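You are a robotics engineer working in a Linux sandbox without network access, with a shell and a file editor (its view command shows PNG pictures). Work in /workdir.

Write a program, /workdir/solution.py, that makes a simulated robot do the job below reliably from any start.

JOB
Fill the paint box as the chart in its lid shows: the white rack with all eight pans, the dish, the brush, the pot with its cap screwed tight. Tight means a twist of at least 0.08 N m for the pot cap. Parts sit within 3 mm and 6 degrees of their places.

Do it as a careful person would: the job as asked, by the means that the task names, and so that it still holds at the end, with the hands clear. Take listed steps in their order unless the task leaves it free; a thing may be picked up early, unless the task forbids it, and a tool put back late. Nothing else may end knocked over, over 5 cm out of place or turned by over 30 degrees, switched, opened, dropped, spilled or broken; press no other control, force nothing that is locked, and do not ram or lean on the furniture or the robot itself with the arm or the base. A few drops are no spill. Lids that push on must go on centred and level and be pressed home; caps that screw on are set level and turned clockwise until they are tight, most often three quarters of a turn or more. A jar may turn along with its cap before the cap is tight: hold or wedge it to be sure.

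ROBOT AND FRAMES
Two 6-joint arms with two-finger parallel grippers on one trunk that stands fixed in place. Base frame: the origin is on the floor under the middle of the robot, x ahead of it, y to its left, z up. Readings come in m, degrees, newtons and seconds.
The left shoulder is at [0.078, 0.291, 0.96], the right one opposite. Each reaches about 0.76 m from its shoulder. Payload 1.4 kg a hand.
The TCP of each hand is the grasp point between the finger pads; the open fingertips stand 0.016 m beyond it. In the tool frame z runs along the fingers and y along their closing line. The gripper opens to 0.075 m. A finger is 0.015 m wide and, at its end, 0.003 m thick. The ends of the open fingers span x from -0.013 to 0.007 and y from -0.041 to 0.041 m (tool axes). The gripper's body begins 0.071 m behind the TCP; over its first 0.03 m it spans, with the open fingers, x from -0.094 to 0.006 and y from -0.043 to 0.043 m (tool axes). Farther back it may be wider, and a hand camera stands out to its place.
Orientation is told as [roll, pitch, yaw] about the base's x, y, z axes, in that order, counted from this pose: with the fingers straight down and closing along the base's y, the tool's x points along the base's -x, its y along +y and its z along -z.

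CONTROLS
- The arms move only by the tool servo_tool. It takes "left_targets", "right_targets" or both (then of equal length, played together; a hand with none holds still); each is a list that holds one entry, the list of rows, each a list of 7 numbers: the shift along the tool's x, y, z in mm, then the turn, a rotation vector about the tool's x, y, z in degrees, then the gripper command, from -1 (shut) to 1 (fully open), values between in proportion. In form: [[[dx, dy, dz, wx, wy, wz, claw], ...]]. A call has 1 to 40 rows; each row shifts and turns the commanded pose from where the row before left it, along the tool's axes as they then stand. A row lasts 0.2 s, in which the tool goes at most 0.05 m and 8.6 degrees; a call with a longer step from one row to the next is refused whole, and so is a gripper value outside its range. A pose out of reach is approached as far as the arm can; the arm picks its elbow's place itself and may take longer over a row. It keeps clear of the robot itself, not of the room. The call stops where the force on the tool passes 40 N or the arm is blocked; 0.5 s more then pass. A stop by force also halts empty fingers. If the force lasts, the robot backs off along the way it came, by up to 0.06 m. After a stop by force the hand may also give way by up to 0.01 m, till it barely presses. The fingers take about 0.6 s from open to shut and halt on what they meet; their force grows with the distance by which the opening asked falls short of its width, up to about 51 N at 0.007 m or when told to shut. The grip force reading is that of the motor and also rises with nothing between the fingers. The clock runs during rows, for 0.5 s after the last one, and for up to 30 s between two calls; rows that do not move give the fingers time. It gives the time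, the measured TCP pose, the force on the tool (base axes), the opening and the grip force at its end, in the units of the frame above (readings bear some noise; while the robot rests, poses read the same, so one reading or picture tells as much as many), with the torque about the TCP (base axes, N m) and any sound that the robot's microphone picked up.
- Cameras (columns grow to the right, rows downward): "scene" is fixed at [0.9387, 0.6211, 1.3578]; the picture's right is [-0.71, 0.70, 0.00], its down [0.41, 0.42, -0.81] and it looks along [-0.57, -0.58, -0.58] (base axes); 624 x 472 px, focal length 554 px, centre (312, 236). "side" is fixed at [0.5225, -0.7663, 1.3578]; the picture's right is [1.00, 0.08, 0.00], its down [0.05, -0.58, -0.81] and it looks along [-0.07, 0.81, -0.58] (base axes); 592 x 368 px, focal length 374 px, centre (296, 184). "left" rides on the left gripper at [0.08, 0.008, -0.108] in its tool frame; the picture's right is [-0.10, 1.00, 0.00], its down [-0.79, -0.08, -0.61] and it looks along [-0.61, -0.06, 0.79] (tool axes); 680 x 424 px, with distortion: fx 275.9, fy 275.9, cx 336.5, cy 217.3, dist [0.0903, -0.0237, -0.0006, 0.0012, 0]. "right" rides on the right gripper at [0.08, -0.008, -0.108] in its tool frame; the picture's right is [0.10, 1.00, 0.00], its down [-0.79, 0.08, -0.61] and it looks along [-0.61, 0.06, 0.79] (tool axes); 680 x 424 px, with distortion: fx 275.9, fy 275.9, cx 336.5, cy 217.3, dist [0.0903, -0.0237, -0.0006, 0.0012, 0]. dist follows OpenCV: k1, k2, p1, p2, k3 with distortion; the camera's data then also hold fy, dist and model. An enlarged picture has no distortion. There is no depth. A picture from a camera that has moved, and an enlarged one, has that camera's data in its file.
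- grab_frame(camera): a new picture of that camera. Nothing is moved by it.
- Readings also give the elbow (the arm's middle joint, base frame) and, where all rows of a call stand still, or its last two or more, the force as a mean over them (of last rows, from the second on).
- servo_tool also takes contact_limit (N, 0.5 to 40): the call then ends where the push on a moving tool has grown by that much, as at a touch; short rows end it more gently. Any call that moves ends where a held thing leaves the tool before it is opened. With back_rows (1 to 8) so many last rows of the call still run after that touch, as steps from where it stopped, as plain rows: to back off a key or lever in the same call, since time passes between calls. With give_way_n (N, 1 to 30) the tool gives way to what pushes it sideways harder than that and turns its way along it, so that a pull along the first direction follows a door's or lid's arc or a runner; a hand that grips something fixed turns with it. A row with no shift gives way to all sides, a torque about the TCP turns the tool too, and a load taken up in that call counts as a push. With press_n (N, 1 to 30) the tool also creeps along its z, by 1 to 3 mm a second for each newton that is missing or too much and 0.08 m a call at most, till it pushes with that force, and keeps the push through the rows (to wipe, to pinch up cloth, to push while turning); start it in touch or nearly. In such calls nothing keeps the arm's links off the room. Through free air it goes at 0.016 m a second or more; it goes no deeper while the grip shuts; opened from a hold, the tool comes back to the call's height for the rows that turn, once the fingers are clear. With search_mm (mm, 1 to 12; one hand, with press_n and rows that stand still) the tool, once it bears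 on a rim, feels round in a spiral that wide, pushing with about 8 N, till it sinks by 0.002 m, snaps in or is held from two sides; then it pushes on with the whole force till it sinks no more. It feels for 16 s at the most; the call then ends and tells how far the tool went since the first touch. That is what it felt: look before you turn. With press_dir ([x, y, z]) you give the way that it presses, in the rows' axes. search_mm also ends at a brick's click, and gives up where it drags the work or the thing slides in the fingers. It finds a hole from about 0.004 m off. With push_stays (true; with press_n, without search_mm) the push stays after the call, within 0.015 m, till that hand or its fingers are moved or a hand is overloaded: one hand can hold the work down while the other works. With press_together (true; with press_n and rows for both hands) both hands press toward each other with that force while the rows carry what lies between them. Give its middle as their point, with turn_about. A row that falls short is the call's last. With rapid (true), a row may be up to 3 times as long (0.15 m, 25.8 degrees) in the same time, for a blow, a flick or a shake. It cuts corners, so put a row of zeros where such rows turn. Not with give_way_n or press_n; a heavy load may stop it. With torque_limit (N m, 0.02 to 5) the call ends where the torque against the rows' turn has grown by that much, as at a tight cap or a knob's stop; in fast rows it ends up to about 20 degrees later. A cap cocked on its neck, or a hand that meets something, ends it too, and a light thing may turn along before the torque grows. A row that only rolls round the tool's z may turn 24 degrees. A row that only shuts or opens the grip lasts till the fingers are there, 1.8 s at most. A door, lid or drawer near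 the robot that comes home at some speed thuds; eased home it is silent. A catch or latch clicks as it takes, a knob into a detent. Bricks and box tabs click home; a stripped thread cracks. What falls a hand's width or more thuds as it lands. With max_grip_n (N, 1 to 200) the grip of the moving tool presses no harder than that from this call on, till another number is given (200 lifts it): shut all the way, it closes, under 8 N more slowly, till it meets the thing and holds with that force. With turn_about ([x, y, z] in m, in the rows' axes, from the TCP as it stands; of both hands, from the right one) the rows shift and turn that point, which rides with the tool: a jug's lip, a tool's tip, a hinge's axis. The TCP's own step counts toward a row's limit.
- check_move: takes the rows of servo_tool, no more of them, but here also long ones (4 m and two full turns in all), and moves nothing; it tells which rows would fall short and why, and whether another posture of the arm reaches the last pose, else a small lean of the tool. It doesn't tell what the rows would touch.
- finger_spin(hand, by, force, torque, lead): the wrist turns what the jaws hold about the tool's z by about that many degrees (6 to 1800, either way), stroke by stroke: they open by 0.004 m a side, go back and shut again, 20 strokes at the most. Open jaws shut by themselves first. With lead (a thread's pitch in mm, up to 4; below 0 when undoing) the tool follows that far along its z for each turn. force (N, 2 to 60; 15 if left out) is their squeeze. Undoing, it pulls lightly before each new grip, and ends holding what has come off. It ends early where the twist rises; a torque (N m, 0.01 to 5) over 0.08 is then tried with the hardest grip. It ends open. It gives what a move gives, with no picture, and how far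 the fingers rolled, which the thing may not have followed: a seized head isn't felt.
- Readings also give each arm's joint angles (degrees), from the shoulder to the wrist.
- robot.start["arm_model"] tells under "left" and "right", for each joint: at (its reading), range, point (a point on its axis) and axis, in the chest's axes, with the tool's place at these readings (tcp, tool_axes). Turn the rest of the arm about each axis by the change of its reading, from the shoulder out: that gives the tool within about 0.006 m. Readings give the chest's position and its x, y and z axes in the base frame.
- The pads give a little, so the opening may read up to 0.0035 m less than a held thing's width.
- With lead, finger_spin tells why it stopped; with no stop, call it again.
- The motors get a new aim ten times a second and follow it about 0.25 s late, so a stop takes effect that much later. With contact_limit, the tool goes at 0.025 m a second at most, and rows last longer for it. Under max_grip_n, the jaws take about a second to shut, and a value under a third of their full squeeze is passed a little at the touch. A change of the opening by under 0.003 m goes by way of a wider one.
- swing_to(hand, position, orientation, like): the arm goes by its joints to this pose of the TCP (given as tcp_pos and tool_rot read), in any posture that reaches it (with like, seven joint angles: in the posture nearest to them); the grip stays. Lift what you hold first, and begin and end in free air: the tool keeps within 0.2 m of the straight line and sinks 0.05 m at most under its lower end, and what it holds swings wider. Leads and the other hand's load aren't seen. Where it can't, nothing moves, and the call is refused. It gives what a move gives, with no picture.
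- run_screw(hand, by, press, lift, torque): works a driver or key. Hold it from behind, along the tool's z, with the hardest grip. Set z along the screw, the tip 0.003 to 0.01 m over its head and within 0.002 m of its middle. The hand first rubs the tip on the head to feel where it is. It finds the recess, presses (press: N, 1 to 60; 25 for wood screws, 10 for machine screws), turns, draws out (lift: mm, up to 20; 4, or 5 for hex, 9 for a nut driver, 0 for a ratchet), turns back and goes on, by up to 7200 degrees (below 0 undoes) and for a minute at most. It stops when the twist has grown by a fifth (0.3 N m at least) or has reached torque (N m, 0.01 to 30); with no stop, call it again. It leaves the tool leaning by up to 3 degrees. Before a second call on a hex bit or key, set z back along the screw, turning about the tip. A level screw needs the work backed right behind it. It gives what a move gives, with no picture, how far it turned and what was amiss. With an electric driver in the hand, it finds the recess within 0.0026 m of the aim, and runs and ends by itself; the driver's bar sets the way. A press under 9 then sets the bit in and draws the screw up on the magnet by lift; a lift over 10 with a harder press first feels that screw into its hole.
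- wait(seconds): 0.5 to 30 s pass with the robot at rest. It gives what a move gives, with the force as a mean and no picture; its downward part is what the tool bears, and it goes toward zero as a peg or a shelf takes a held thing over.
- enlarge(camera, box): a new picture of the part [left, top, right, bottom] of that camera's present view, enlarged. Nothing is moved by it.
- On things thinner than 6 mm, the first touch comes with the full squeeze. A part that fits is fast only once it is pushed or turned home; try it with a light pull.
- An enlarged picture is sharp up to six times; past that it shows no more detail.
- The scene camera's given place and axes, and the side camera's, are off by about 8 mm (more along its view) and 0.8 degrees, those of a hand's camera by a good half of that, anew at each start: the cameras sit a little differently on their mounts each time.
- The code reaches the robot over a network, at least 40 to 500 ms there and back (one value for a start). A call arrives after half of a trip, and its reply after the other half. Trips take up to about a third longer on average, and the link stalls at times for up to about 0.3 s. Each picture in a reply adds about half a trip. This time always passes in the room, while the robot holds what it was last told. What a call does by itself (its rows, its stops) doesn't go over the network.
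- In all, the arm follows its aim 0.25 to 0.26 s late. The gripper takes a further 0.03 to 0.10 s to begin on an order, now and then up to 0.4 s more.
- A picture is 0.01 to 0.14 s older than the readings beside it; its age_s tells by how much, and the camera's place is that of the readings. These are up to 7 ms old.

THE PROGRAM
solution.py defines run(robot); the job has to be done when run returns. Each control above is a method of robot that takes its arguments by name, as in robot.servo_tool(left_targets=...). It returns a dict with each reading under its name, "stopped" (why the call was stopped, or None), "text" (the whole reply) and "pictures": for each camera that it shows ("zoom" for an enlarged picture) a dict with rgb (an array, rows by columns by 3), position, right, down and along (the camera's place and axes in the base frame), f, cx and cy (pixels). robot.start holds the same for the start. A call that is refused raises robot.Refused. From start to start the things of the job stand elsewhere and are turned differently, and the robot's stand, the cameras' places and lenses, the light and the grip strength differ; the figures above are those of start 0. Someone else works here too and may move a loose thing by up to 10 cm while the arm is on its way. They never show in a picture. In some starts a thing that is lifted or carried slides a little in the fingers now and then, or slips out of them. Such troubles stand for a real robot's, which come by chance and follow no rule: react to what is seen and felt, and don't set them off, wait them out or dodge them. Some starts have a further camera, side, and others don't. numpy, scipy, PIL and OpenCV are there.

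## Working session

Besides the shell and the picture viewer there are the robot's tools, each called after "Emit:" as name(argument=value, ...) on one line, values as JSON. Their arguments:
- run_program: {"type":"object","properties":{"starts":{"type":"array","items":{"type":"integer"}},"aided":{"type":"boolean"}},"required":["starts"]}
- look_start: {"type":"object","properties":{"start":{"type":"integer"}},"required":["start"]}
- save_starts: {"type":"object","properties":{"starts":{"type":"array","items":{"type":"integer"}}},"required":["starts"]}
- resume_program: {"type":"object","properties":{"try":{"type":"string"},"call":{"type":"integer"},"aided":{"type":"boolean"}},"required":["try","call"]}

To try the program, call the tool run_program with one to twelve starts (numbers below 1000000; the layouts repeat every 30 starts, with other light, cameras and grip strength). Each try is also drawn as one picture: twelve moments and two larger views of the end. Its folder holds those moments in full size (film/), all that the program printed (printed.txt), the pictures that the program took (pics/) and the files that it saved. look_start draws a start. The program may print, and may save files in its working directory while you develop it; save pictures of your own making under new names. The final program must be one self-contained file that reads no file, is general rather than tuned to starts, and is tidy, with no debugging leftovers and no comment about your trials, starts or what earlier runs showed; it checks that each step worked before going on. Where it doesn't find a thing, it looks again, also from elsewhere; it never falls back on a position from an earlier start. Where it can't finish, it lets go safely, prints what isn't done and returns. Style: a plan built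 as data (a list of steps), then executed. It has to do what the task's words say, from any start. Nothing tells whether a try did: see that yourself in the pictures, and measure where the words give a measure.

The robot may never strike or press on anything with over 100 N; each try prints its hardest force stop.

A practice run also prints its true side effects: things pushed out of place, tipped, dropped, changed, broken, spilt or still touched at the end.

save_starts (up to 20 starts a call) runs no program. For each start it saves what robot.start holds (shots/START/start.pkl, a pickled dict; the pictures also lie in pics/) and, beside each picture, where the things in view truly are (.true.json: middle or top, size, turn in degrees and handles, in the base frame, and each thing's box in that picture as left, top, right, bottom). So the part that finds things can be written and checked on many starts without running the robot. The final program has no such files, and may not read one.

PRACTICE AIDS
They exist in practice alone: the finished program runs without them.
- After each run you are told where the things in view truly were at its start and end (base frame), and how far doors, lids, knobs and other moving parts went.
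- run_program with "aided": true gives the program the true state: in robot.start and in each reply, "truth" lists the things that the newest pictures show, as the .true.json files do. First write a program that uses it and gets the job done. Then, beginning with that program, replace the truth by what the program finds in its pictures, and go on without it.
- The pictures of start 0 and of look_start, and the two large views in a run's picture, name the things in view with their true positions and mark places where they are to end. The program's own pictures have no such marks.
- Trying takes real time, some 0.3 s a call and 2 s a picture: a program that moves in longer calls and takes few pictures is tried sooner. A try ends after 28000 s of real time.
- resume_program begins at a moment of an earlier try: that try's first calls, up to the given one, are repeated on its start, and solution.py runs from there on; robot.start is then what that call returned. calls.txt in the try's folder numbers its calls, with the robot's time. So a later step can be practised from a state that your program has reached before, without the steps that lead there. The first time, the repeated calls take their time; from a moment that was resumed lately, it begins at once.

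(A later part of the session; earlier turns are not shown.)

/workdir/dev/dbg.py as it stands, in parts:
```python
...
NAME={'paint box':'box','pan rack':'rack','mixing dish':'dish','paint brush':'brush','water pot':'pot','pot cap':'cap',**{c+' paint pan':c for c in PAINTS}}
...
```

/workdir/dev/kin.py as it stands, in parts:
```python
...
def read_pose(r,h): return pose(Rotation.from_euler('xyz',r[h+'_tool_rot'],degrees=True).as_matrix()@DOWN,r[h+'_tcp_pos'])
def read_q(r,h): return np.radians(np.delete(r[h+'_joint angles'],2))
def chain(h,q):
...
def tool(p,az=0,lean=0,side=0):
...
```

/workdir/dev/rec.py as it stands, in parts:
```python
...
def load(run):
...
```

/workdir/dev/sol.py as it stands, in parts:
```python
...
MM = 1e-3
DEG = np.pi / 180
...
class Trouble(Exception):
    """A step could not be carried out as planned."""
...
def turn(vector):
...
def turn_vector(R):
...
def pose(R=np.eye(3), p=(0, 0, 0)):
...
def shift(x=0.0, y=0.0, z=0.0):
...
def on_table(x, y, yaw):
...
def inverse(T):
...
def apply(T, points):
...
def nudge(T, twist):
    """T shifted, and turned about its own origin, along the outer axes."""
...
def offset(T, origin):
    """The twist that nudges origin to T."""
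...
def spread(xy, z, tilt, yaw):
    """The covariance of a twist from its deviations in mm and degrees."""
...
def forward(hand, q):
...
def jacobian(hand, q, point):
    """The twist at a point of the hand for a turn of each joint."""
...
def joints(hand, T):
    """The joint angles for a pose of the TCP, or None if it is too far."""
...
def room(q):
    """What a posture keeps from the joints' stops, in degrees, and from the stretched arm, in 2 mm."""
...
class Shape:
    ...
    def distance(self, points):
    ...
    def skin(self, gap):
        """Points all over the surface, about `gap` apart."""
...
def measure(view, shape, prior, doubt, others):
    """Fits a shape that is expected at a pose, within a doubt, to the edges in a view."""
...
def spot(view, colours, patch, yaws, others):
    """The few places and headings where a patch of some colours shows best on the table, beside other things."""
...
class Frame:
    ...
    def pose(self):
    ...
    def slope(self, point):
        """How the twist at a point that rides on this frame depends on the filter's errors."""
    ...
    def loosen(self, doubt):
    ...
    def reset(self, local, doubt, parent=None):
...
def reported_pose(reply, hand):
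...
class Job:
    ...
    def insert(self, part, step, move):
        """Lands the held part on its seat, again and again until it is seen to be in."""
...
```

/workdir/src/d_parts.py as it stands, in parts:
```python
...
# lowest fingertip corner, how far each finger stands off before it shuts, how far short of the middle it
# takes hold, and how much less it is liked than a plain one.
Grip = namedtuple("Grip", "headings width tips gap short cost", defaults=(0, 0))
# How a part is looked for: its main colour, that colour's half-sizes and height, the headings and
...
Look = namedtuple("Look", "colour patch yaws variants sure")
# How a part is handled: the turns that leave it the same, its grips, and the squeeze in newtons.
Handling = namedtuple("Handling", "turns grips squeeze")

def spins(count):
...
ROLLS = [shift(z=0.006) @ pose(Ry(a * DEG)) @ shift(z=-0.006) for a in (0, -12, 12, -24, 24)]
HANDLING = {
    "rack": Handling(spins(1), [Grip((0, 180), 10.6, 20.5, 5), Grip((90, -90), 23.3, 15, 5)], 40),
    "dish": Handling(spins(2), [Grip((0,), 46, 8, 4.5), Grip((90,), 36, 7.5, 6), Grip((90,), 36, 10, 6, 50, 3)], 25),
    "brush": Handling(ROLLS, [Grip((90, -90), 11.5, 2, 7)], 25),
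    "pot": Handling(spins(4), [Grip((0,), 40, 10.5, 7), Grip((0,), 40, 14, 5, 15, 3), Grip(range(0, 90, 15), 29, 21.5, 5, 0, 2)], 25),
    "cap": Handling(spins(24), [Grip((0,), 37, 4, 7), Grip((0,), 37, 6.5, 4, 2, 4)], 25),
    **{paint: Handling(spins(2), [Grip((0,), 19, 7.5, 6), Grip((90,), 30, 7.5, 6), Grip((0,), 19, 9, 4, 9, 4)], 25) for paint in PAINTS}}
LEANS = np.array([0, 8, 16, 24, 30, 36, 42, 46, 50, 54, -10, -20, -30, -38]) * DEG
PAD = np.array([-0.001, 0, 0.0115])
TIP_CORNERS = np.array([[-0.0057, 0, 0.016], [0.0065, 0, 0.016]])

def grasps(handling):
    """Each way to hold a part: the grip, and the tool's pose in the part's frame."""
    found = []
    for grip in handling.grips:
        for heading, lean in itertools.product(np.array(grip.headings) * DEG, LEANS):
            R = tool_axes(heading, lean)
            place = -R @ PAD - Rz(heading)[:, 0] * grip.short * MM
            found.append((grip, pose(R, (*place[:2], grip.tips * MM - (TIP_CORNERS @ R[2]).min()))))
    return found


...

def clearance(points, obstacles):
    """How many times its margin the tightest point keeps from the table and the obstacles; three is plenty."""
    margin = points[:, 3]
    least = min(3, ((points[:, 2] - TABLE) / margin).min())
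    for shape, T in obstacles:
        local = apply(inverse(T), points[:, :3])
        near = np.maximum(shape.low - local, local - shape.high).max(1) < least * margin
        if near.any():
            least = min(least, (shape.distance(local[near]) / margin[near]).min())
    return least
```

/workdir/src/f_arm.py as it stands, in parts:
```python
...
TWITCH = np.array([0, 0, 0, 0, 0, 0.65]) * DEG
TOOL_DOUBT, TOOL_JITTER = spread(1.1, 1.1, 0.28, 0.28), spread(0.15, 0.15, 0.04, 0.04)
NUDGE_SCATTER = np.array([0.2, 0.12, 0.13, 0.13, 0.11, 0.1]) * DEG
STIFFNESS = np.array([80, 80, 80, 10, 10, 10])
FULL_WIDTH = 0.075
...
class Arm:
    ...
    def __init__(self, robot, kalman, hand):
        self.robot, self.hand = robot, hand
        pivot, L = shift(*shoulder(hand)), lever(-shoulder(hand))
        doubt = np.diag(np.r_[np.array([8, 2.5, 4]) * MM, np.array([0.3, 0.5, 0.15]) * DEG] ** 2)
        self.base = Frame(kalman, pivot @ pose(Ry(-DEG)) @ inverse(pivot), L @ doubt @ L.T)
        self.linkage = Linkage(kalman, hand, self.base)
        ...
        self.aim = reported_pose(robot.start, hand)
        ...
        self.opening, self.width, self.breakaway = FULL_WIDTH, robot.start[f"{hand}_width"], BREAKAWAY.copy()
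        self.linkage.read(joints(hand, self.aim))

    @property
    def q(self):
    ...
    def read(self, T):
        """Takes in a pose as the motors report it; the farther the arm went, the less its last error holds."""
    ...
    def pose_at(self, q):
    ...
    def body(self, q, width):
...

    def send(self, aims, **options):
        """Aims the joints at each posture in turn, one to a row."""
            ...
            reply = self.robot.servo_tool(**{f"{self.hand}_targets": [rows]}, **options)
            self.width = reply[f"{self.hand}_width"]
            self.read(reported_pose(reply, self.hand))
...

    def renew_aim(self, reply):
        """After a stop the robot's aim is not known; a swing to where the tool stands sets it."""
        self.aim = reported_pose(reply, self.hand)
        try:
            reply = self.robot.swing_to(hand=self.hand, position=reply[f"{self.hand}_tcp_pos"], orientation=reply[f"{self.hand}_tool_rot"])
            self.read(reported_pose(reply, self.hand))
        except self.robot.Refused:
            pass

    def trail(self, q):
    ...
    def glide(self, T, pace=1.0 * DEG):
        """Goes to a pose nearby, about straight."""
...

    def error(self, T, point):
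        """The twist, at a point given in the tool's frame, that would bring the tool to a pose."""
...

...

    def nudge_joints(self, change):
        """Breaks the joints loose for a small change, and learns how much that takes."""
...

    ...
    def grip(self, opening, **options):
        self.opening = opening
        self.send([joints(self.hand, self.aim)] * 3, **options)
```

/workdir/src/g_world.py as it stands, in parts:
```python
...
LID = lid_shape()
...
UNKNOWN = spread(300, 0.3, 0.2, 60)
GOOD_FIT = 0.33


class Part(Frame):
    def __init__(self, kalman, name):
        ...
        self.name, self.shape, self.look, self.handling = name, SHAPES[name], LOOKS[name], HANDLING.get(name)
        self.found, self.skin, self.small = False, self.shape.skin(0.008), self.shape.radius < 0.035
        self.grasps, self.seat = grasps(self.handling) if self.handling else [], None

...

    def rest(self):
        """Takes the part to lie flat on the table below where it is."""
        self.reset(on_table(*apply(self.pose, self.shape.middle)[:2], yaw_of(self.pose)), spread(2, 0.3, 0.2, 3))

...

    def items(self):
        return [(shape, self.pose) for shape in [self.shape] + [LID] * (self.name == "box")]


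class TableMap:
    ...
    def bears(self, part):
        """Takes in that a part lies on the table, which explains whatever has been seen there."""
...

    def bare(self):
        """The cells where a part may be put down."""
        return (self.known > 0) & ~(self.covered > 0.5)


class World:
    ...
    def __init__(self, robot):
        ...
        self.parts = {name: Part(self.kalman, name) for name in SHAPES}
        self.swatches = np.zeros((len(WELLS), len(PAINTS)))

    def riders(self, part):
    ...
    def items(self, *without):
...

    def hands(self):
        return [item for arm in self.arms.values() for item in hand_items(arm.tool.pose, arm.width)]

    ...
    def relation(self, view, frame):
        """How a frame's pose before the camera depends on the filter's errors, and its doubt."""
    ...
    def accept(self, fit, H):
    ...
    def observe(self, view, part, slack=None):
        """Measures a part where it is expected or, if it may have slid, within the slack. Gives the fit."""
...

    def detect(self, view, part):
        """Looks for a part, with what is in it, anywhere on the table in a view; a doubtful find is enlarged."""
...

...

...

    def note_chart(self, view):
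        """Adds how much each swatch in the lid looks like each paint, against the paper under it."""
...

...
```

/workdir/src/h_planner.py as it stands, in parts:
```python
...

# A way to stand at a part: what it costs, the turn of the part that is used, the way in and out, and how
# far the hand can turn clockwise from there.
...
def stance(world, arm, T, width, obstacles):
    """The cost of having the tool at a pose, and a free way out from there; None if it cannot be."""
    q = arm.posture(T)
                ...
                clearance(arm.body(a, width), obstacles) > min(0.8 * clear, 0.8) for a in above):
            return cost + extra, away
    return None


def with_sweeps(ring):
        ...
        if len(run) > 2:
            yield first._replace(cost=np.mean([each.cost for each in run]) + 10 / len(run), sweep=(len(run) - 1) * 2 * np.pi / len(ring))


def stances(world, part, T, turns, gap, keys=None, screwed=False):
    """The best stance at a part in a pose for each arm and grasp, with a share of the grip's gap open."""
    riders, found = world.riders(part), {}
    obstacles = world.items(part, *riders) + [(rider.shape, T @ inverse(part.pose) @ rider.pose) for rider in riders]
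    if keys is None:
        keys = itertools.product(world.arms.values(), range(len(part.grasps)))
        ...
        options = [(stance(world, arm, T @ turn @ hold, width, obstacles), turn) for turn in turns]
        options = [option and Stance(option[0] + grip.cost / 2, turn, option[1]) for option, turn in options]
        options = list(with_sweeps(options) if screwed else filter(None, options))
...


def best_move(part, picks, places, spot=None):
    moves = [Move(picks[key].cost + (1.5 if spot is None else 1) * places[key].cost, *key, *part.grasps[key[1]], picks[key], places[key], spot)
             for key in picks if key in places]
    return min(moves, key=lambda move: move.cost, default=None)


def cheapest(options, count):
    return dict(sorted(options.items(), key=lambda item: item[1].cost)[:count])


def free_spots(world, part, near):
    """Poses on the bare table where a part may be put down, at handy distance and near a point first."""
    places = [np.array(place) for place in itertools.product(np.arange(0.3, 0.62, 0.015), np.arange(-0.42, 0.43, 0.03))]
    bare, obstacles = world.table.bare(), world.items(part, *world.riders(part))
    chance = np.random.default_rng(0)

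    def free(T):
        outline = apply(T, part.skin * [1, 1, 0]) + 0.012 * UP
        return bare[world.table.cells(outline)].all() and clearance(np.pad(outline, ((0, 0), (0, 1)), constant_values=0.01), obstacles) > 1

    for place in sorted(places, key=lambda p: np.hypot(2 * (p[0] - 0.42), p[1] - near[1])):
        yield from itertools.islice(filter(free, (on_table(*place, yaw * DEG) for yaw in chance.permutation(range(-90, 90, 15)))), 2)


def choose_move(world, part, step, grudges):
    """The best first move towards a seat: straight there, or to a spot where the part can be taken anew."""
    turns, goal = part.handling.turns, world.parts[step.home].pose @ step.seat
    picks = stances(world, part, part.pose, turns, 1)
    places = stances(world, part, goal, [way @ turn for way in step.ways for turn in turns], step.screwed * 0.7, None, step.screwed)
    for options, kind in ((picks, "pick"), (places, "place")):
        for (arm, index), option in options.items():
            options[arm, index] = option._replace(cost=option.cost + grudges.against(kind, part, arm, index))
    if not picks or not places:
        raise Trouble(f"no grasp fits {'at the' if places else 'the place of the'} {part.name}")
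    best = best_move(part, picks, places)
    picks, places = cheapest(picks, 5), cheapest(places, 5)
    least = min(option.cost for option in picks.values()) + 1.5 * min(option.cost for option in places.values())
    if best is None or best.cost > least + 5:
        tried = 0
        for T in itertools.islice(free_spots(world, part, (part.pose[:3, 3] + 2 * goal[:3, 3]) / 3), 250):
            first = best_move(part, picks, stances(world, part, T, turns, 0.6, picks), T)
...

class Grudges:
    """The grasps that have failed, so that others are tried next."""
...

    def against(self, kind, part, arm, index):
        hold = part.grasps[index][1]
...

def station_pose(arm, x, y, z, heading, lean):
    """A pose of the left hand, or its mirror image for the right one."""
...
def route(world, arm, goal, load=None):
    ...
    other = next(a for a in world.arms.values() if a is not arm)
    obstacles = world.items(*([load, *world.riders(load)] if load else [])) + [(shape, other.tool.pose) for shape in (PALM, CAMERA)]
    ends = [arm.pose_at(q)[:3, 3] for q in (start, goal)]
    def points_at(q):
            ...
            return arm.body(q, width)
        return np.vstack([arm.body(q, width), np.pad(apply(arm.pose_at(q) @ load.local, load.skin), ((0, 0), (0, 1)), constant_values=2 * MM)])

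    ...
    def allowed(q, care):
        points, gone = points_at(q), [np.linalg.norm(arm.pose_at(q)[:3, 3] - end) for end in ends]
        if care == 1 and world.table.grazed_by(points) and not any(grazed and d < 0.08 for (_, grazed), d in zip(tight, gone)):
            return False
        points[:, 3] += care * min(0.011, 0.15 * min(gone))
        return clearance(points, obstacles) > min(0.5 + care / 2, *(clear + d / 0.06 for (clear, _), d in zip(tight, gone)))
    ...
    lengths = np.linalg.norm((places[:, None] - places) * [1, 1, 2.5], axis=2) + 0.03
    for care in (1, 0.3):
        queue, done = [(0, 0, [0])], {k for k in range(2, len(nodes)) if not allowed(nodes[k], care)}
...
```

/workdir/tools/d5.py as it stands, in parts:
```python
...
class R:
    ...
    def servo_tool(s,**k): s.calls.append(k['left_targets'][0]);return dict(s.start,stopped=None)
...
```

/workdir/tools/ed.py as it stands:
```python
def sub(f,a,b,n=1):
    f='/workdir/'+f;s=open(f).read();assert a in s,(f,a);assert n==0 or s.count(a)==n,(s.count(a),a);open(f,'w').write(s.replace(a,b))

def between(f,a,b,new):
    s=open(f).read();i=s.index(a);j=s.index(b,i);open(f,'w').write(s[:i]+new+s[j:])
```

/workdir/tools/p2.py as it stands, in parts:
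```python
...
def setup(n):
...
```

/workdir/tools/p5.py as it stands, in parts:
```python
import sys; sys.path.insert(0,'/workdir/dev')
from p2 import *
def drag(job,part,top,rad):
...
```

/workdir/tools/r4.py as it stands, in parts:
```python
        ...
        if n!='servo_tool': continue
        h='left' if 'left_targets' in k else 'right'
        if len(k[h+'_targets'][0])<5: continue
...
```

```bash
cd /workdir; grep -v "surprise" runs/017_start5/trace.txt | awk '{n=substr($1,2)+0; if (n>=428 || (n>=30 && n<=64)) print}' | cut -c1-170; python tools/r1.py 017_start5 436 446 right "pot cap" | cut -c1-200;  python tools/r1.py 017_start5 35 45 left "purple paint pan" | cut -c1-200
```

```text
[32 84]   glide err [ 2.1 -1.5  4.  -0.2 -0.2  0.1]
[32 84]  held w 17.8 in hand [-2.13 -0.05 -1.52 -0.02 -0.66 -0.02]
[34 90]   sight [-0.7  3.2 22.3  0.4  0.7 -0.6] q [0.66, 0.59] true [ 0.9  3.3 22.2] yaw 179 tilt 1
[35 92]   glide err [-6.6 -2.5 -9.  -0.4  1.7 -0.3]
[36 92]   sight [-0.5  3.2 19.6  0.1 -1.8 -1.1] q [0.65, 0.59] true [ 0.6  3.2 19.2] yaw 179 tilt 2
[44 106]   settle False 8 [-4.9  0.5 -9.   0.5  1.2  0. ]
[45 108]   glide err [-10.8  -1.  -19.6  -0.2   2.9  -0.4]
[47 111]   press moved [-0.4  0.2  0.7  0.2 -0.5  0.1] F [-0.6, 0.1, 7.8]
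[48 111]   sight [-1.1  3.1 19.9 -0.1 -3.4 -0.4] q [0.68, 0.58] true [-0.7  3.4 20.2] yaw 180 tilt 3
[49 117]   glide err [ 1.9  1.1  4.3  0.1 -0.4 -0. ]
[50 117]   sight [-1.8 -0.1  5.7 -0.1  0.8  0.2] q [0.69, 0.53] true [-1.2  0.4  5.2] yaw 180 tilt 1
[58 131]   settle False 8 [ 2.8 -0.5  4.6 -0.2 -0.2  0.5]
[59 134]   glide err [-2.8  0.1 -4.4  0.1  0.8 -0.2]
[61 136]   press moved [-1.1  0.2  1.1  0.1  0.4 -0.1] F [-4.9, 0.9, 5.5]
[62 136]   sight [ 0.1 -0.7  5.6 -0.1 -0.7 -0.4] q [0.7, 0.51] true [ 1.7 -1.   5.2] yaw 180 tilt 1
[62 136] TROUBLE the left arm cannot reach there
[63 139]  set down at [0.47 0.18] 0.0
[428 850]  SEAT pot shown q0.87 c1.00 s0.94 [-0.  -0.2  0.1  0.2 -0.2  0. ] true [-0.  -1.  -0.1] yaw 180 tilt 0
[428 850] PICK cap right w 37 lean 30 cost 2.0 5.1  q [  1.  27. 124.  -2.  92.   1.]
[430 858]  approached True err [-2.   0.9 -0. ] z 0.766 tilt 0
[438 873]  held w 35.3 in hand [-0.28  0.01 -0.43 -0.23 -0.11 -0.38]
[440 880]   sight [-3.2 -1.4 14.6  0.3  0.8  0. ] q [0.59, 0.78] true [-3.  -1.  14.8] yaw -109 tilt 1
[442 883]   sight [ 1.4 -1.2  1.9  4.2 -1.5 -0.2] q [0.68, 0.76] true [ 1.  -2.   1.9] yaw -108 tilt 4
[445 888] cpu 80
436 servo_tool 5 {} 868.6 [0.4614, -0.2983, 0.7834] F [-0.6, 0.7, -0.8] T [0.03, -0.04, -0.03] w 0.0511  pot cap [0.467, -0.298, 0.766] y-79.0 t0
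437 servo_tool 3 {'max_grip_n': 25} 870.6 [0.4614, -0.2978, 0.7833] F [-0.9, 0.1, -0.2] T [0.0, -0.04, 0.06] w 0.0351  pot cap [0.467, -0.299, 0.766] y-79.0 t0
438 servo_tool 10 {} 873.2 [0.46, -0.2979, 0.8161] F [0.4, -0.4, 0.3] T [0.01, -0.01, 0.02] w 0.0353  pot cap [0.466, -0.298, 0.799] y-79.0 t0
439 servo_tool 30 {} 880.1 [0.58, -0.0216, 0.8362] F [5.8, 3.0, -0.1] T [-0.01, 0.04, 0.03] w 0.0353  pot cap [0.582, -0.023, 0.816] y-19.0 t1
440 enlarge pot cap [0.582, -0.023, 0.816] y-19.0 t1
441 servo_tool 7 {} 882.7 [0.584, -0.0201, 0.823] F [5.0, 3.0, 0.3] T [-0.07, 0.08, 0.0] w 0.0351  pot cap [0.586, -0.023, 0.803] y-18.0 t4
442 enlarge pot cap [0.586, -0.023, 0.803] y-18.0 t4
443 servo_tool 5 {} 884.8 [0.578, -0.0222, 0.8234] F [4.9, 1.7, 1.5] T [-0.05, 0.01, -0.02] w 0.0351  pot cap [0.576, -0.026, 0.803] y-17.0 t3
444 servo_tool 5 {} 886.4 [0.5752, -0.0254, 0.8219] F [6.9, 2.8, 2.9] T [-0.05, -0.04, -0.01] w 0.0351  pot cap [0.576, -0.027, 0.803] y-16.0 t3
445 servo_tool 5 {} 888.0 [0.5797, -0.0231, 0.8235] F [0.1, 0.0, 2.0] T [-0.04, -0.01, 0.0] w 0.0351  pot cap [0.576, -0.027, 0.803] y-16.0 t3
35 servo_tool 8 {} 92.5 [0.6381, 0.2069, 0.8039] F [3.1, -0.6, 1.6] T [0.03, 0.05, 0.02] w 0.0178  purple pa [0.647, 0.208, 0.791] y97.0 t2
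36 enlarge purple pa [0.647, 0.208, 0.791] y97.0 t2
37 servo_tool 5 {} 94.8 [0.6445, 0.205, 0.8037] F [-2.8, 1.4, 3.1] T [0.06, -0.03, -0.01] w 0.0178  purple pa [0.653, 0.206, 0.791] y98.0 t2
38 servo_tool 5 {} 96.4 [0.644, 0.2051, 0.8042] F [-0.6, 0.5, 0.5] T [0.03, 0.01, -0.03] w 0.0178  purple pa [0.653, 0.206, 0.792] y98.0 t1
39 servo_tool 5 {} 98.0 [0.6442, 0.2056, 0.8039] F [-1.3, 0.3, 2.3] T [0.03, -0.01, 0.03] w 0.0178  purple pa [0.653, 0.206, 0.791] y98.0 t1
40 servo_tool 5 {} 99.6 [0.6441, 0.2056, 0.8037] F [-8.5, 0.8, -0.6] T [0.02, -0.08, 0.04] w 0.0178  purple pa [0.653, 0.206, 0.791] y98.0 t1
41 servo_tool 5 {} 101.2 [0.6446, 0.2067, 0.8043] F [2.3, -0.4, 1.0] T [0.08, 0.04, 0.04] w 0.0178  purple pa [0.653, 0.206, 0.791] y98.0 t1
42 servo_tool 5 {} 102.9 [0.6447, 0.2059, 0.8043] F [1.8, 0.2, 1.1] T [0.03, -0.01, -0.02] w 0.0178  purple pa [0.653, 0.206, 0.792] y98.0 t1
43 servo_tool 5 {} 104.5 [0.645, 0.2061, 0.8041] F [4.0, -0.5, 2.7] T [0.05, 0.02, 0.02] w 0.0178  purple pa [0.653, 0.206, 0.791] y99.0 t1
44 servo_tool 5 {} 106.1 [0.6447, 0.2061, 0.8036] F [-4.6, 1.9, 2.0] T [-0.01, -0.03, -0.01] w 0.0178  purple pa [0.653, 0.206, 0.791] y98.0 t1
45 servo_tool 8 {} 108.3 [0.6503, 0.205, 0.8033] F [-1.9, 0.6, 2.3] T [0.07, 0.02, 0.03] w 0.0178  purple pa [0.659, 0.206, 0.792] y99.0 t3
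```

```bash
cd /workdir; python - <<'E'
import sys; sys.path.insert(0,'/workdir/dev')
from rec import *
from dbg import *
L=load('017_start5');h='right';aim=reported_pose(L[0][2],h)
for i,(n,k,r) in enumerate(L):
    A=[]
    for row in k.get(h+'_targets',[[]])[0]:
        aim=aim@pose(turn(np.array(row[3:6])*DEG),np.array(row[:3])*MM);A.append(aim)
    if i>=439 and A: print(i,r[h+'_joint angles'],'peak',(joints(h,A[0])/DEG).round(1),'end',(joints(h,aim)/DEG).round(1))
E
```

```text
439 [25.9, 67.0, 0.0, 35.8, 50.4, 74.3, -30.0] peak [  1.   18.8 120.3   8.5  92.    1.4] end [ 26.   65.5  36.4  50.1  74.6 -30.1]
441 [26.0, 68.7, 0.0, 35.4, 48.8, 75.1, -29.8] peak [ 26.2  68.8  35.7  49.6  75.2 -30.1] end [ 26.1  68.1  36.1  48.5  75.1 -30.1]
443 [26.0, 75.4, 0.0, 21.0, 59.9, 74.5, -30.7] peak [ 26.   79.4  13.8  63.8  74.1 -30. ] end [ 26.   78.1  15.3  63.   74.6 -30.7]
444 [25.9, 68.4, 0.0, 35.7, 51.4, 74.5, -31.3] peak [ 26.   68.   37.6  51.7  74.5 -30.4] end [ 26.   67.5  37.2  51.8  74.5 -31. ]
445 [25.9, 77.3, 0.0, 17.1, 62.0, 74.6, -31.4] peak [ 25.8  78.5  16.3  62.7  74.4 -30.7] end [ 25.8  77.9  16.   62.7  74.4 -31.3]
```

View /workdir/runs/017_start5/dbg/0442.jpg

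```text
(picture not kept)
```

```bash
cd /workdir; rm -rf src_old2; cp -r src src_old2; python - <<'E'
import sys; sys.path.insert(0,'tools')
from ed import *
# ---- arm
f='src/f_arm.py'
sub(f,'''        self.linkage.read(joints(hand, self.aim))
''','''        self.linkage.read(joints(hand, self.aim))
        self.target, self.load = self.q, 0.0
''')
between(f,'    def send(self, aims','            self.width = reply','''    def rows_to(self, target):
        """The rows that aim the joints at a posture, higher by what the load makes them sag."""
        claw, rows = float(np.clip(2 * self.opening / FULL_WIDTH - 1, -1, 1)), []
        q = target + jacobian(self.hand, target, forward(self.hand, target)[:3, 3])[2] * self.load / STIFFNESS
        start, way = self.aim, offset(forward(self.hand, q), self.aim)
        count = int(max(np.linalg.norm(way[:3]) / 0.048, np.linalg.norm(way[3:]) / (8.3 * DEG))) + 1
        for k in range(1, count + 1):
            step = inverse(self.aim) @ nudge(start, way * k / count)
            move, twist = (step[:3, 3] / MM).round(1), (turn_vector(step[:3, :3]) / DEG).round(2)
            self.aim, self.target = self.aim @ pose(turn(twist * DEG), move * MM), target
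            rows.append([*move.tolist(), *twist.tolist(), claw])
        return rows

    def send(self, aims, **options):
        """Aims the joints at each posture in turn, and gives the robot's last reply."""
        rows = [row for target in aims for row in self.rows_to(target)]
        for first in range(0, len(rows), 40):
            reply = self.robot.servo_tool(**{f"{self.hand}_targets": [rows[first:first + 40]]}, **options)
''')
sub(f,'''        self.aim = reported_pose(reply, self.hand)
        try:
            reply = self.robot.swing_to(hand=self.hand, position=reply[f"{self.hand}_tcp_pos"], orientation=reply[f"{self.hand}_tool_rot"])
            self.read(reported_pose(reply, self.hand))
        except self.robot.Refused:
            pass
''','''        self.aim, self.target = reported_pose(reply, self.hand), self.q
        with contextlib.suppress(self.robot.Refused):
            reply = self.robot.swing_to(hand=self.hand, position=reply[f"{self.hand}_tcp_pos"], orientation=reply[f"{self.hand}_tool_rot"])
            self.read(reported_pose(reply, self.hand))
''')
between(f,'    def error(self, T, point)','    def nudge_joints','''    def drag(self, T):
        """Pulls something over the table, aiming beyond the pose by what friction holds back."""
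        beyond = np.zeros(6)
        for _ in range(3):
            self.glide(nudge(T, beyond), 0.7 * DEG)
            beyond += np.clip(offset(T, self.tool.pose) / UNITS * [1, 1, 0, 0, 0, 1], -12, 12) * UNITS
        self.send([self.q + TWITCH, self.q])

    def error(self, T, point):
        """The twist, at a point given in the tool's frame, that would bring the tool to a pose."""
        return offset(T @ shift(*point), self.tool.pose @ shift(*point))

    def settle(self, T, point, tolerance):
        """Nudges as few joints as will do until the tool is at a pose, within a tolerance in mm and degrees."""
        tolerance, misses = np.array(tolerance) * UNITS, []
        for _ in range(8):
            error = self.error(T, point) / tolerance
            misses.append(np.abs(error).max())
            if misses[-1] < 1 or len(misses) > 3 and min(misses[-3:]) > max(2.5, 0.8 * misses[-4]):
                break
            J = jacobian(self.hand, self.q, apply(forward(self.hand, self.q), np.array(point))) / tolerance[:, None]
            J, error, options = np.vstack([J, np.eye(6) / NUDGE_REACH]), np.pad(error, (0, 6)), []
            for moved in list(itertools.product((False, True), repeat=6))[1:]:
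                change = np.linalg.lstsq(J * moved, error, rcond=1e-9)[0] * moved
                options.append((((J @ change - error) ** 2).sum() + 0.5 * ((J * NUDGE_SCATTER * moved) ** 2).sum(), tuple(change)))
            change = np.array(min(options)[1])
            change *= min(1, 1.5 * NUDGE_REACH / np.abs(change).max())
            if room(self.q + change) < -0.5:
                break
            self.nudge_joints(change)

''')
sub(f,'NUDGE_SCATTER = np.array([0.2, 0.12, 0.13, 0.13, 0.11, 0.1]) * DEG','NUDGE_SCATTER, NUDGE_REACH = np.array([0.2, 0.12, 0.13, 0.13, 0.11, 0.1]) * DEG, 2.5 * DEG')
sub(f,'self.send([joints(self.hand, self.aim)] * 3, **options)','self.send([self.target] * 3, **options)')

# ---- parts
f='src/d_parts.py'
sub(f,'''# takes hold, and how much less it is liked than a plain one.
Grip = namedtuple("Grip", "headings width tips gap short cost", defaults=(0, 0))''','''# takes hold, how much less it is liked than a plain one, and how far to the left of the middle it lies.
Grip = namedtuple("Grip", "headings width tips gap short cost aside", defaults=(0, 0, 0))''')
sub(f,'''its grips, and the squeeze in newtons.
Handling = namedtuple("Handling", "turns grips squeeze")''','''its grips, and the squeeze and weight in newtons.
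Handling = namedtuple("Handling", "turns grips squeeze weight", defaults=(0.0,))''')
between(f,'HANDLING = {','LEANS =','''HANDLING = {
    "box": Handling(spins(1), [Grip((0,), 6.7, 11.5, 5, 8, 0, -121.6), Grip((0,), 6.7, 11.5, 4, -10, 1, 121.6)], 45),
    "rack": Handling(spins(1), [Grip((0, 180), 10.6, 20.5, 5), Grip((90, -90), 23.3, 15, 5)], 40, 1.1),
    "dish": Handling(spins(2), [Grip((0,), 46, 8, 4.5), Grip((90,), 36, 7.5, 6), Grip((90,), 36, 10, 6, 50, 3)], 25, 0.3),
    "brush": Handling(ROLLS, [Grip((90, -90), 11.5, 2, 7)], 25),
    "pot": Handling(spins(4), [Grip((0,), 40, 10.5, 7), Grip((0,), 40, 14, 5, 15, 3), Grip((0,), 40, 15.5, 4, 16, 8),
                               Grip(range(0, 90, 15), 29, 21.5, 5, 0, 2)], 25, 0.2),
    "cap": Handling(spins(24), [Grip((0,), 37, 4, 7), Grip((0,), 37, 6.5, 4, 2, 4)], 25),
    **{paint: Handling(spins(2), [Grip((0,), 19, 7.5, 6), Grip((90,), 30, 7.5, 6), Grip((0,), 19, 9, 4, 9, 4)], 25) for paint in PAINTS}}
''')
sub(f,'place = -R @ PAD - Rz(heading)[:, 0] * grip.short * MM','place = -R @ PAD + Rz(heading) @ [-grip.short, grip.aside, 0] * MM')

# ---- world
f='src/g_world.py'
sub(f,'''        self.found, self.skin, self.small = False, self.shape.skin(0.008), self.shape.radius < 0.035
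''','''        self.found, self.ever_found = False, False
        self.skin, self.small = self.shape.skin(0.008), self.shape.radius < 0.035
''')
sub(f,'''    def items(self):
        return [(shape, self.pose) for shape in [self.shape] + [LID] * (self.name == "box")]
''','''    def items(self, T=None):
        """Its shapes, where it is or in another pose."""
        return [(shape, self.pose if T is None else T) for shape in [self.shape] + [LID] * (self.name == "box")]

    def outline(self, T):
        """Points with margins that take up its room on the table in a pose."""
        points = np.vstack([apply(T, self.skin)] + [apply(T, shape.points[::3]) for shape, _ in self.items()[1:]])
        points[:, 2] = np.maximum(points[:, 2], TABLE + 0.012)
        return np.pad(points, ((0, 0), (0, 1)), constant_values=0.01)
''')
sub(f,'''    def bare(self):
        """The cells where a part may be put down."""
        return (self.known > 0) & ~(self.covered > 0.5)
''','''    def is_bare(self, points, sure):
        """Whether there is free table under the low ones of some points; surely, or as good as surely."""
        cells = self.cells(points[points[:, 2] < TABLE + 0.045])
        return (self.known if sure else self.near_known)[cells].all() and not (self.covered[cells] > 0.5).any()
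''')
sub(f,'''        self.swatches = np.zeros((len(WELLS), len(PAINTS)))
''','''        self.swatches, self.ignored = np.zeros((len(WELLS), len(PAINTS))), []
''')
sub(f,'''    def hands(self):
''','''    def obstacles(self, *without):
        """The shapes to keep clear of; a lost part is taken to be where it was last."""
        return [item for part in self.parts.values() if part.ever_found and part not in (*without, *self.ignored) for item in part.items()]

    @contextlib.contextmanager
    def ignoring(self, parts):
        self.ignored = [each for part in parts for each in (part, *self.riders(part))]
        try:
            yield
        finally:
            self.ignored = []

    def hands(self):
''')
between(f,'    def detect(self','    def note_chart','''    def detect(self, view, part, least=0.0):
        """Looks for a part, with what is in it, anywhere on the table in a view; a doubtful find is enlarged."""
        view.T, least = view.camera.pose, max(least, part.look.sure)
        others, riders = self.items(part, *self.riders(part)) + self.hands(), self.riders(part)

        def trial(view, T):
            H = view.camera.slope(T[:3, 3])
            deviation = np.sqrt(np.diag(H @ self.kalman.cov @ H.T))
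            doubt = spread(0.1 * part.shape.radius / MM + 4, 0.5 + deviation[2] / MM, 0.3 + deviation[3:5].max() / DEG, 6)
            fit = measure(view, part.shape, T, doubt, others + [(rider.shape, T @ inverse(part.pose) @ rider.pose) for rider in riders])
            return part.score(fit), fit, T

        places = spot(view, {each.look.colour for each in [part, *riders]}, part.look.patch, part.look.yaws * DEG, others)
        places = [T @ pose(Rz(np.pi * (len(riders) > 0 > T[:3, 0] @ part.pose[:3, 0]))) for T in places]
        score, fit, T = max((trial(view, T @ variant) for T in places for variant in part.look.variants),
                            key=lambda entry: entry[0], default=(0, None, None))
        if part.shape.radius < 0.13 and part.handling and not part.found and 0.6 * least < score <= least:
            view = self.view(view.name, apply(T, 1.5 * part.skin))
            score, fit, T = trial(view, T)
        if score > least:
            part.reset(T, UNKNOWN)
            part.found, part.ever_found, part.seat = self.accept(fit, self.relation(view, part)[0]), True, None
        return score > least

    def track(self, view, part):
        """Follows up a part that lies on the table. A long one can seem to fit where it no longer is."""
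        part.loosen(spread(0.5, 0, 0, 0.5))
        fit = self.observe(view, part, MOVED)
        if fit.quality > part.look.sure and part.handling:
            self.table.bears(part)
        if fit.quality < GOOD_FIT and fit.shown > (0.7 if part.small else 0.45):
            part.found = False
        elif not part.small and part.handling and fit.shown > 0.3 and fit.quality < 0.55:
            self.detect(view, part, part.score(fit) + 0.08)

''')
sub(f,'''    def rest(self):
''','''    def score(self, fit):
        """How well a fit speaks for this part; the box is known from less of it."""
        return fit.quality * fit.colours * min(1, fit.shown + (0.4 if self.name == "box" else 0.2))

    def rest(self):
''')
sub(f,'GOOD_FIT = 0.33\n','MOVED, SLID = spread(7, 0.1, 0.1, 8), spread(3, 3, 6, 6)\nGOOD_FIT = 0.33\n')

# ---- planner
f='src/h_planner.py'
between(f,'# A way to stand at a part','HOVER =','''# A way to stand at a part: what it costs, the turn of the part that is used, the way in and out, the points
# of the arm, and how far the hand can turn clockwise from there.
Stance = namedtuple("Stance", "cost turn away body sweep", defaults=(0,))
# A way to move a part with one grasp, to its seat or else to a spot on the table, and the room that it needs.
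Move = namedtuple("Move", "cost part arm grasp grip hold pick place spot needs")
''')
sub(f,'''    """The cost of having the tool at a pose, and a free way out from there; None if it cannot be."""''','''    """How the arm stands with the tool at a pose, with a free way out from there; None if it cannot."""''')
sub(f,'return cost + extra, away','return Stance(cost + extra, None, away, body)')
sub(f,'yield first._replace(cost=np.mean([each.cost for each in run]) + 10 / len(run), sweep=','yield first._replace(cost=np.mean([first.cost, np.mean([each.cost for each in run])]) + 10 / len(run),\n                                 sweep=')
sub(f,'''    obstacles = world.items(part, *riders) + [(rider.shape, T @ inverse(part.pose) @ rider.pose) for rider in riders]
''','''    obstacles = world.obstacles(part, *riders) + part.items(T)[1:] + [(rider.shape, T @ inverse(part.pose) @ rider.pose) for rider in riders]
''')
sub(f,'options = [option and Stance(option[0] + grip.cost / 2, turn, option[1]) for option, turn in options]','options = [option and option._replace(cost=option.cost + grip.cost / 2, turn=turn) for option, turn in options]')
between(f,'def best_move(','class Grudges','''def best_move(part, picks, places, spot=None):
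    """The cheapest move with a grasp that suits both ends, or None."""
    costs = {key: picks[key].cost + (1.5 if spot is None else 1) * places[key].cost for key in picks if key in places}
    if not costs:
        return None
    key = min(costs, key=costs.get)
    needs = np.vstack([picks[key].body, places[key].body] + ([] if spot is None else [part.outline(spot)]))
    return Move(costs[key], part, *key, *part.grasps[key[1]], picks[key], places[key], spot, needs)


def cheapest(options, count):
    return dict(sorted(options.items(), key=lambda item: item[1].cost)[:count])


def free_spots(world, part, near, keep_clear=None):
    """Poses on the bare table where a part may be put down, at handy distance and near a point first."""
    places = [np.array(place) for place in itertools.product(np.arange(0.3, 0.62, 0.015), np.arange(-0.42, 0.43, 0.03))]
    obstacles, chance = world.obstacles(part, *world.riders(part)), np.random.default_rng(0)

    def free(T):
        outline = part.outline(T)
        return (world.table.is_bare(outline, True) and clearance(outline, obstacles) > 1
                and (keep_clear is None or clearance(keep_clear, part.items(T), False) > 2))

    for place in sorted(places, key=lambda p: np.hypot(2 * (p[0] - 0.42), p[1] - near[1])):
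        yield from itertools.islice(filter(free, (on_table(*place, yaw * DEG) for yaw in chance.permutation(range(-90, 90, 15)))), 2)


def box_slides(world, box):
    """Poses that the box can be dragged to without touching anything, the nearest first."""
    obstacles = world.obstacles(box, *world.riders(box))
    least = min(1, 0.8 * clearance(box.outline(box.pose), obstacles))
    twists = [np.array([x, y, 0, 0, 0, yaw]) * UNITS for x, y, yaw in itertools.product(range(-60, 1, 15), range(-75, 76, 15), (0, -10, 10, -20, 20))]
    for twist in sorted(twists, key=lambda twist: np.linalg.norm(twist * [0.7, 1, 0, 0, 0, 0.15]))[1:]:
        outlines = [box.outline(nudge(box.pose, twist * share)) for share in (1, 0.67, 0.33)]
        fresh = outlines[0][np.min([shape.distance(apply(inverse(T), outlines[0][:, :3] * [1, 1, 0] + (TABLE + 0.005) * UP))
                                    for shape, T in box.items()], axis=0) > 0.045]
        if world.table.is_bare(fresh, False) and all(clearance(outline, obstacles) > least for outline in outlines):
            yield nudge(box.pose, twist)


def move_to_spot(world, part, picks, spots, sequel, patience=15):
    """The move to one of the first few spots that is cheapest together with its sequel, or None.

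    The sequel gives the cost of what is to follow at a spot and the room that it needs, or None.
    """
    picks, moves = cheapest(picks, 5), []
    for T in itertools.islice(spots, 250):
        move = best_move(part, picks, stances(world, part, T, part.handling.turns, 0.6, picks), T)
        after = move and sequel(T)
        if after:
            moves.append(move._replace(cost=move.cost + after.cost, needs=np.vstack([move.needs, after.needs])))
        if len(moves) > patience:
            break
    return min(moves, key=lambda move: move.cost, default=None)


def picks_of(world, part, grudges):
    return grudges.added("pick", part, stances(world, part, part.pose, part.handling.turns, 1))


def places_of(world, part, step, grudges, keys=None):
    turns = [way @ turn for way in step.ways for turn in part.handling.turns]
    goal = world.parts[step.home].pose @ step.seat
    return grudges.added("place", part, stances(world, part, goal, turns, step.screwed * 0.7, keys, step.screwed))


def move_towards_seat(world, part, step, grudges):
    """The best first move: straight to the seat, or to a spot where the part can be taken anew; or None."""
    picks, places = picks_of(world, part, grudges), places_of(world, part, step, grudges)
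    if not picks or not places:
        return None
    moves, places = [best_move(part, picks, places)], cheapest(places, 5)
    least = min(option.cost for option in picks.values()) + 1.5 * min(option.cost for option in places.values())
    if moves[0] is None or moves[0].cost > least + 5:
        near = (part.pose[:3, 3] + 2 * (world.parts[step.home].pose @ step.seat)[:3, 3]) / 3
        moves.append(move_to_spot(world, part, picks, free_spots(world, part, near),
                                  lambda T: best_move(part, stances(world, part, T, part.handling.turns, 1, places), places)))
    return min(filter(None, moves), key=lambda move: move.cost, default=None)


def move_blocker(world, part, step, grudges):
    """A move that takes another loose part out of the way, or None."""
    loose = [other for other in world.parts.values() if other.found and other.parent is None
             and other.handling and other.name not in ("box", "rack", part.name, step.home)]
    with world.ignoring(loose):
        wanted = move_towards_seat(world, part, step, grudges)
    for other in sorted(loose, key=lambda other: clearance(wanted.needs, other.items(), False)) if wanted else []:
        if clearance(wanted.needs, other.items(), False) < 1.2:
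            spots = free_spots(world, other, other.pose[:3, 3], wanted.needs)
            if move := move_to_spot(world, other, picks_of(world, other, grudges), spots, lambda T: wanted._replace(cost=0), 5):
                return move
    return None


def move_box_off(world, part, grudges):
    """A drag of the box that frees a part which lies too close to it or under its lid, or None."""
    box = world.parts["box"]
    with world.ignoring([box]):
        wanted = cheapest(picks_of(world, part, grudges), 12)

    def sequel(T):
        picks = {key: pick._replace(cost=pick.cost + 1 / clear + 15 * np.linalg.norm(offset(T, box.pose) * [1, 1, 0, 0, 0, 0.15]))
                 for key, pick in wanted.items() if (clear := clearance(pick.body, box.items(T), False)) > 0.8}
        return best_move(part, picks, picks)

    return move_to_spot(world, box, picks_of(world, box, grudges), filter(sequel, box_slides(world, box)), sequel, 40)


def move_home_nearer(world, part, step, grudges):
    """A move of what the part goes into, to where the hand can get at the seat; or None."""
    home = world.parts[step.home]
    home, resting = home.home or home, (home.home or home).local
    spots = box_slides(world, home) if home.name == "box" else free_spots(world, home, home.pose[:3, 3])

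    def sequel(T):
        home.local = T
        places = places_of(world, part, step, grudges)
        home.local = resting
        return best_move(part, places, places)

    return move_to_spot(world, home, picks_of(world, home, grudges), spots, sequel, 5)


def choose_move(world, part, step, grudges):
    """The next move for a step; if the part cannot be moved yet, one that makes room for it."""
    move = move_towards_seat(world, part, step, grudges) or move_blocker(world, part, step, grudges)
    if not move and not picks_of(world, part, grudges):
        move = move_box_off(world, part, grudges)
    elif not move:
        move = move_home_nearer(world, part, step, grudges)
    if not move:
        raise Trouble(f"no way to bring the {part.name} to its place")
    return move


''')
between(f,'    def against(self, kind','def station_pose','''    def added(self, kind, part, options):
        def grudge(arm, index):
            return sum(2 * np.exp(-np.linalg.norm(offset(part.grasps[index][1], move.hold)[3:]) / (15 * DEG))
                       for what, move in self.failures if (what, move.part, move.arm) == (kind, part, arm))

        return {key: option._replace(cost=option.cost + grudge(*key)) for key, option in options.items()}


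''')
sub(f,'obstacles = world.items(*([load','obstacles = world.obstacles(*([load')
sub(f,'''        return np.vstack([arm.body(q, width), np.pad(apply(arm.pose_at(q) @ load.local, load.skin), ((0, 0), (0, 1)), constant_values=2 * MM)])''',
'''        margins = 2 * MM + 0.04 * np.linalg.norm(load.skin, axis=1)
        return np.vstack([arm.body(q, width), np.c_[apply(arm.pose_at(q) @ load.local, load.skin), margins]])''')
sub(f,"points[:, 3] += care * min(0.011, 0.15 * min(gone))","points[:, 3] += care * min(0.02, 0.25 * min(gone))")
sub(f,"for care in (1, 0.3):","for care in (1, 0.6, 0.2):")
sub(f,"if care == 1 and world.table.grazed_by","if care > 0.5 and world.table.grazed_by")
f='src/d_parts.py'
sub(f,'def clearance(points, obstacles):','def clearance(points, obstacles, table=True):')
sub(f,'least = min(3, ((points[:, 2] - TABLE) / margin).min())','least = min(3, ((points[:, 2] - TABLE) / margin).min()) if table else 3')
E
```

```text
(no output)
```

```bash
cd /workdir; python - <<'E'
import sys; sys.path.insert(0,'tools')
from ed import *
f='src/h_planner.py'
between(f,"        fresh = outlines[0]","            yield nudge","""        if world.table.is_bare(outlines[0], False) and all(clearance(outline, obstacles) > least for outline in outlines):
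""")
sub('src/g_world.py',"points[points[:, 2] < TABLE + 0.045]","points[points[:, 2] < TABLE + 0.03]")
E
cat > tools/p6.py <<'E'
import sys; sys.path.insert(0,'/workdir/dev')
from p2 import *
import glob,json
for n in range(20):
    job,tr=setup(n);B=job.parts['box'].pose;out=''
    for k,t in tr.items():
        if k not in NAME and 'lid' not in k:
            p=apply(inverse(B),np.array(t['centre']))*1e3
            if np.hypot(p[0],p[1])<420: out+=' %s(%.0f,%.0f)%s'%(k[:14],p[0],p[1],t.get('size') if n<3 else '')
    print(n,out)
E
python tools/p6.py
```

```text
0  gold star(-91,-406)[0.032, 0.018, 0.045]
1  gold star(-55,-410)[0.032, 0.018, 0.045]
2  gold star(-72,-404)[0.032, 0.018, 0.045]
3 
4  folded glasses(119,204)
5  gold star(-66,-384)
6  folded glasses(141,206)
7  gold star(-50,-391)
8 
9  folded glasses(112,209)
10  gold star(-87,-384)
11  folded glasses(130,204)
12 
13  folded glasses(122,199)
14  gold star(-55,-410)
15  folded glasses(135,172)
16  gold star(-52,-415)
17  folded glasses(133,200)
18  gold star(-55,-410)
19  folded glasses(129,183)
```

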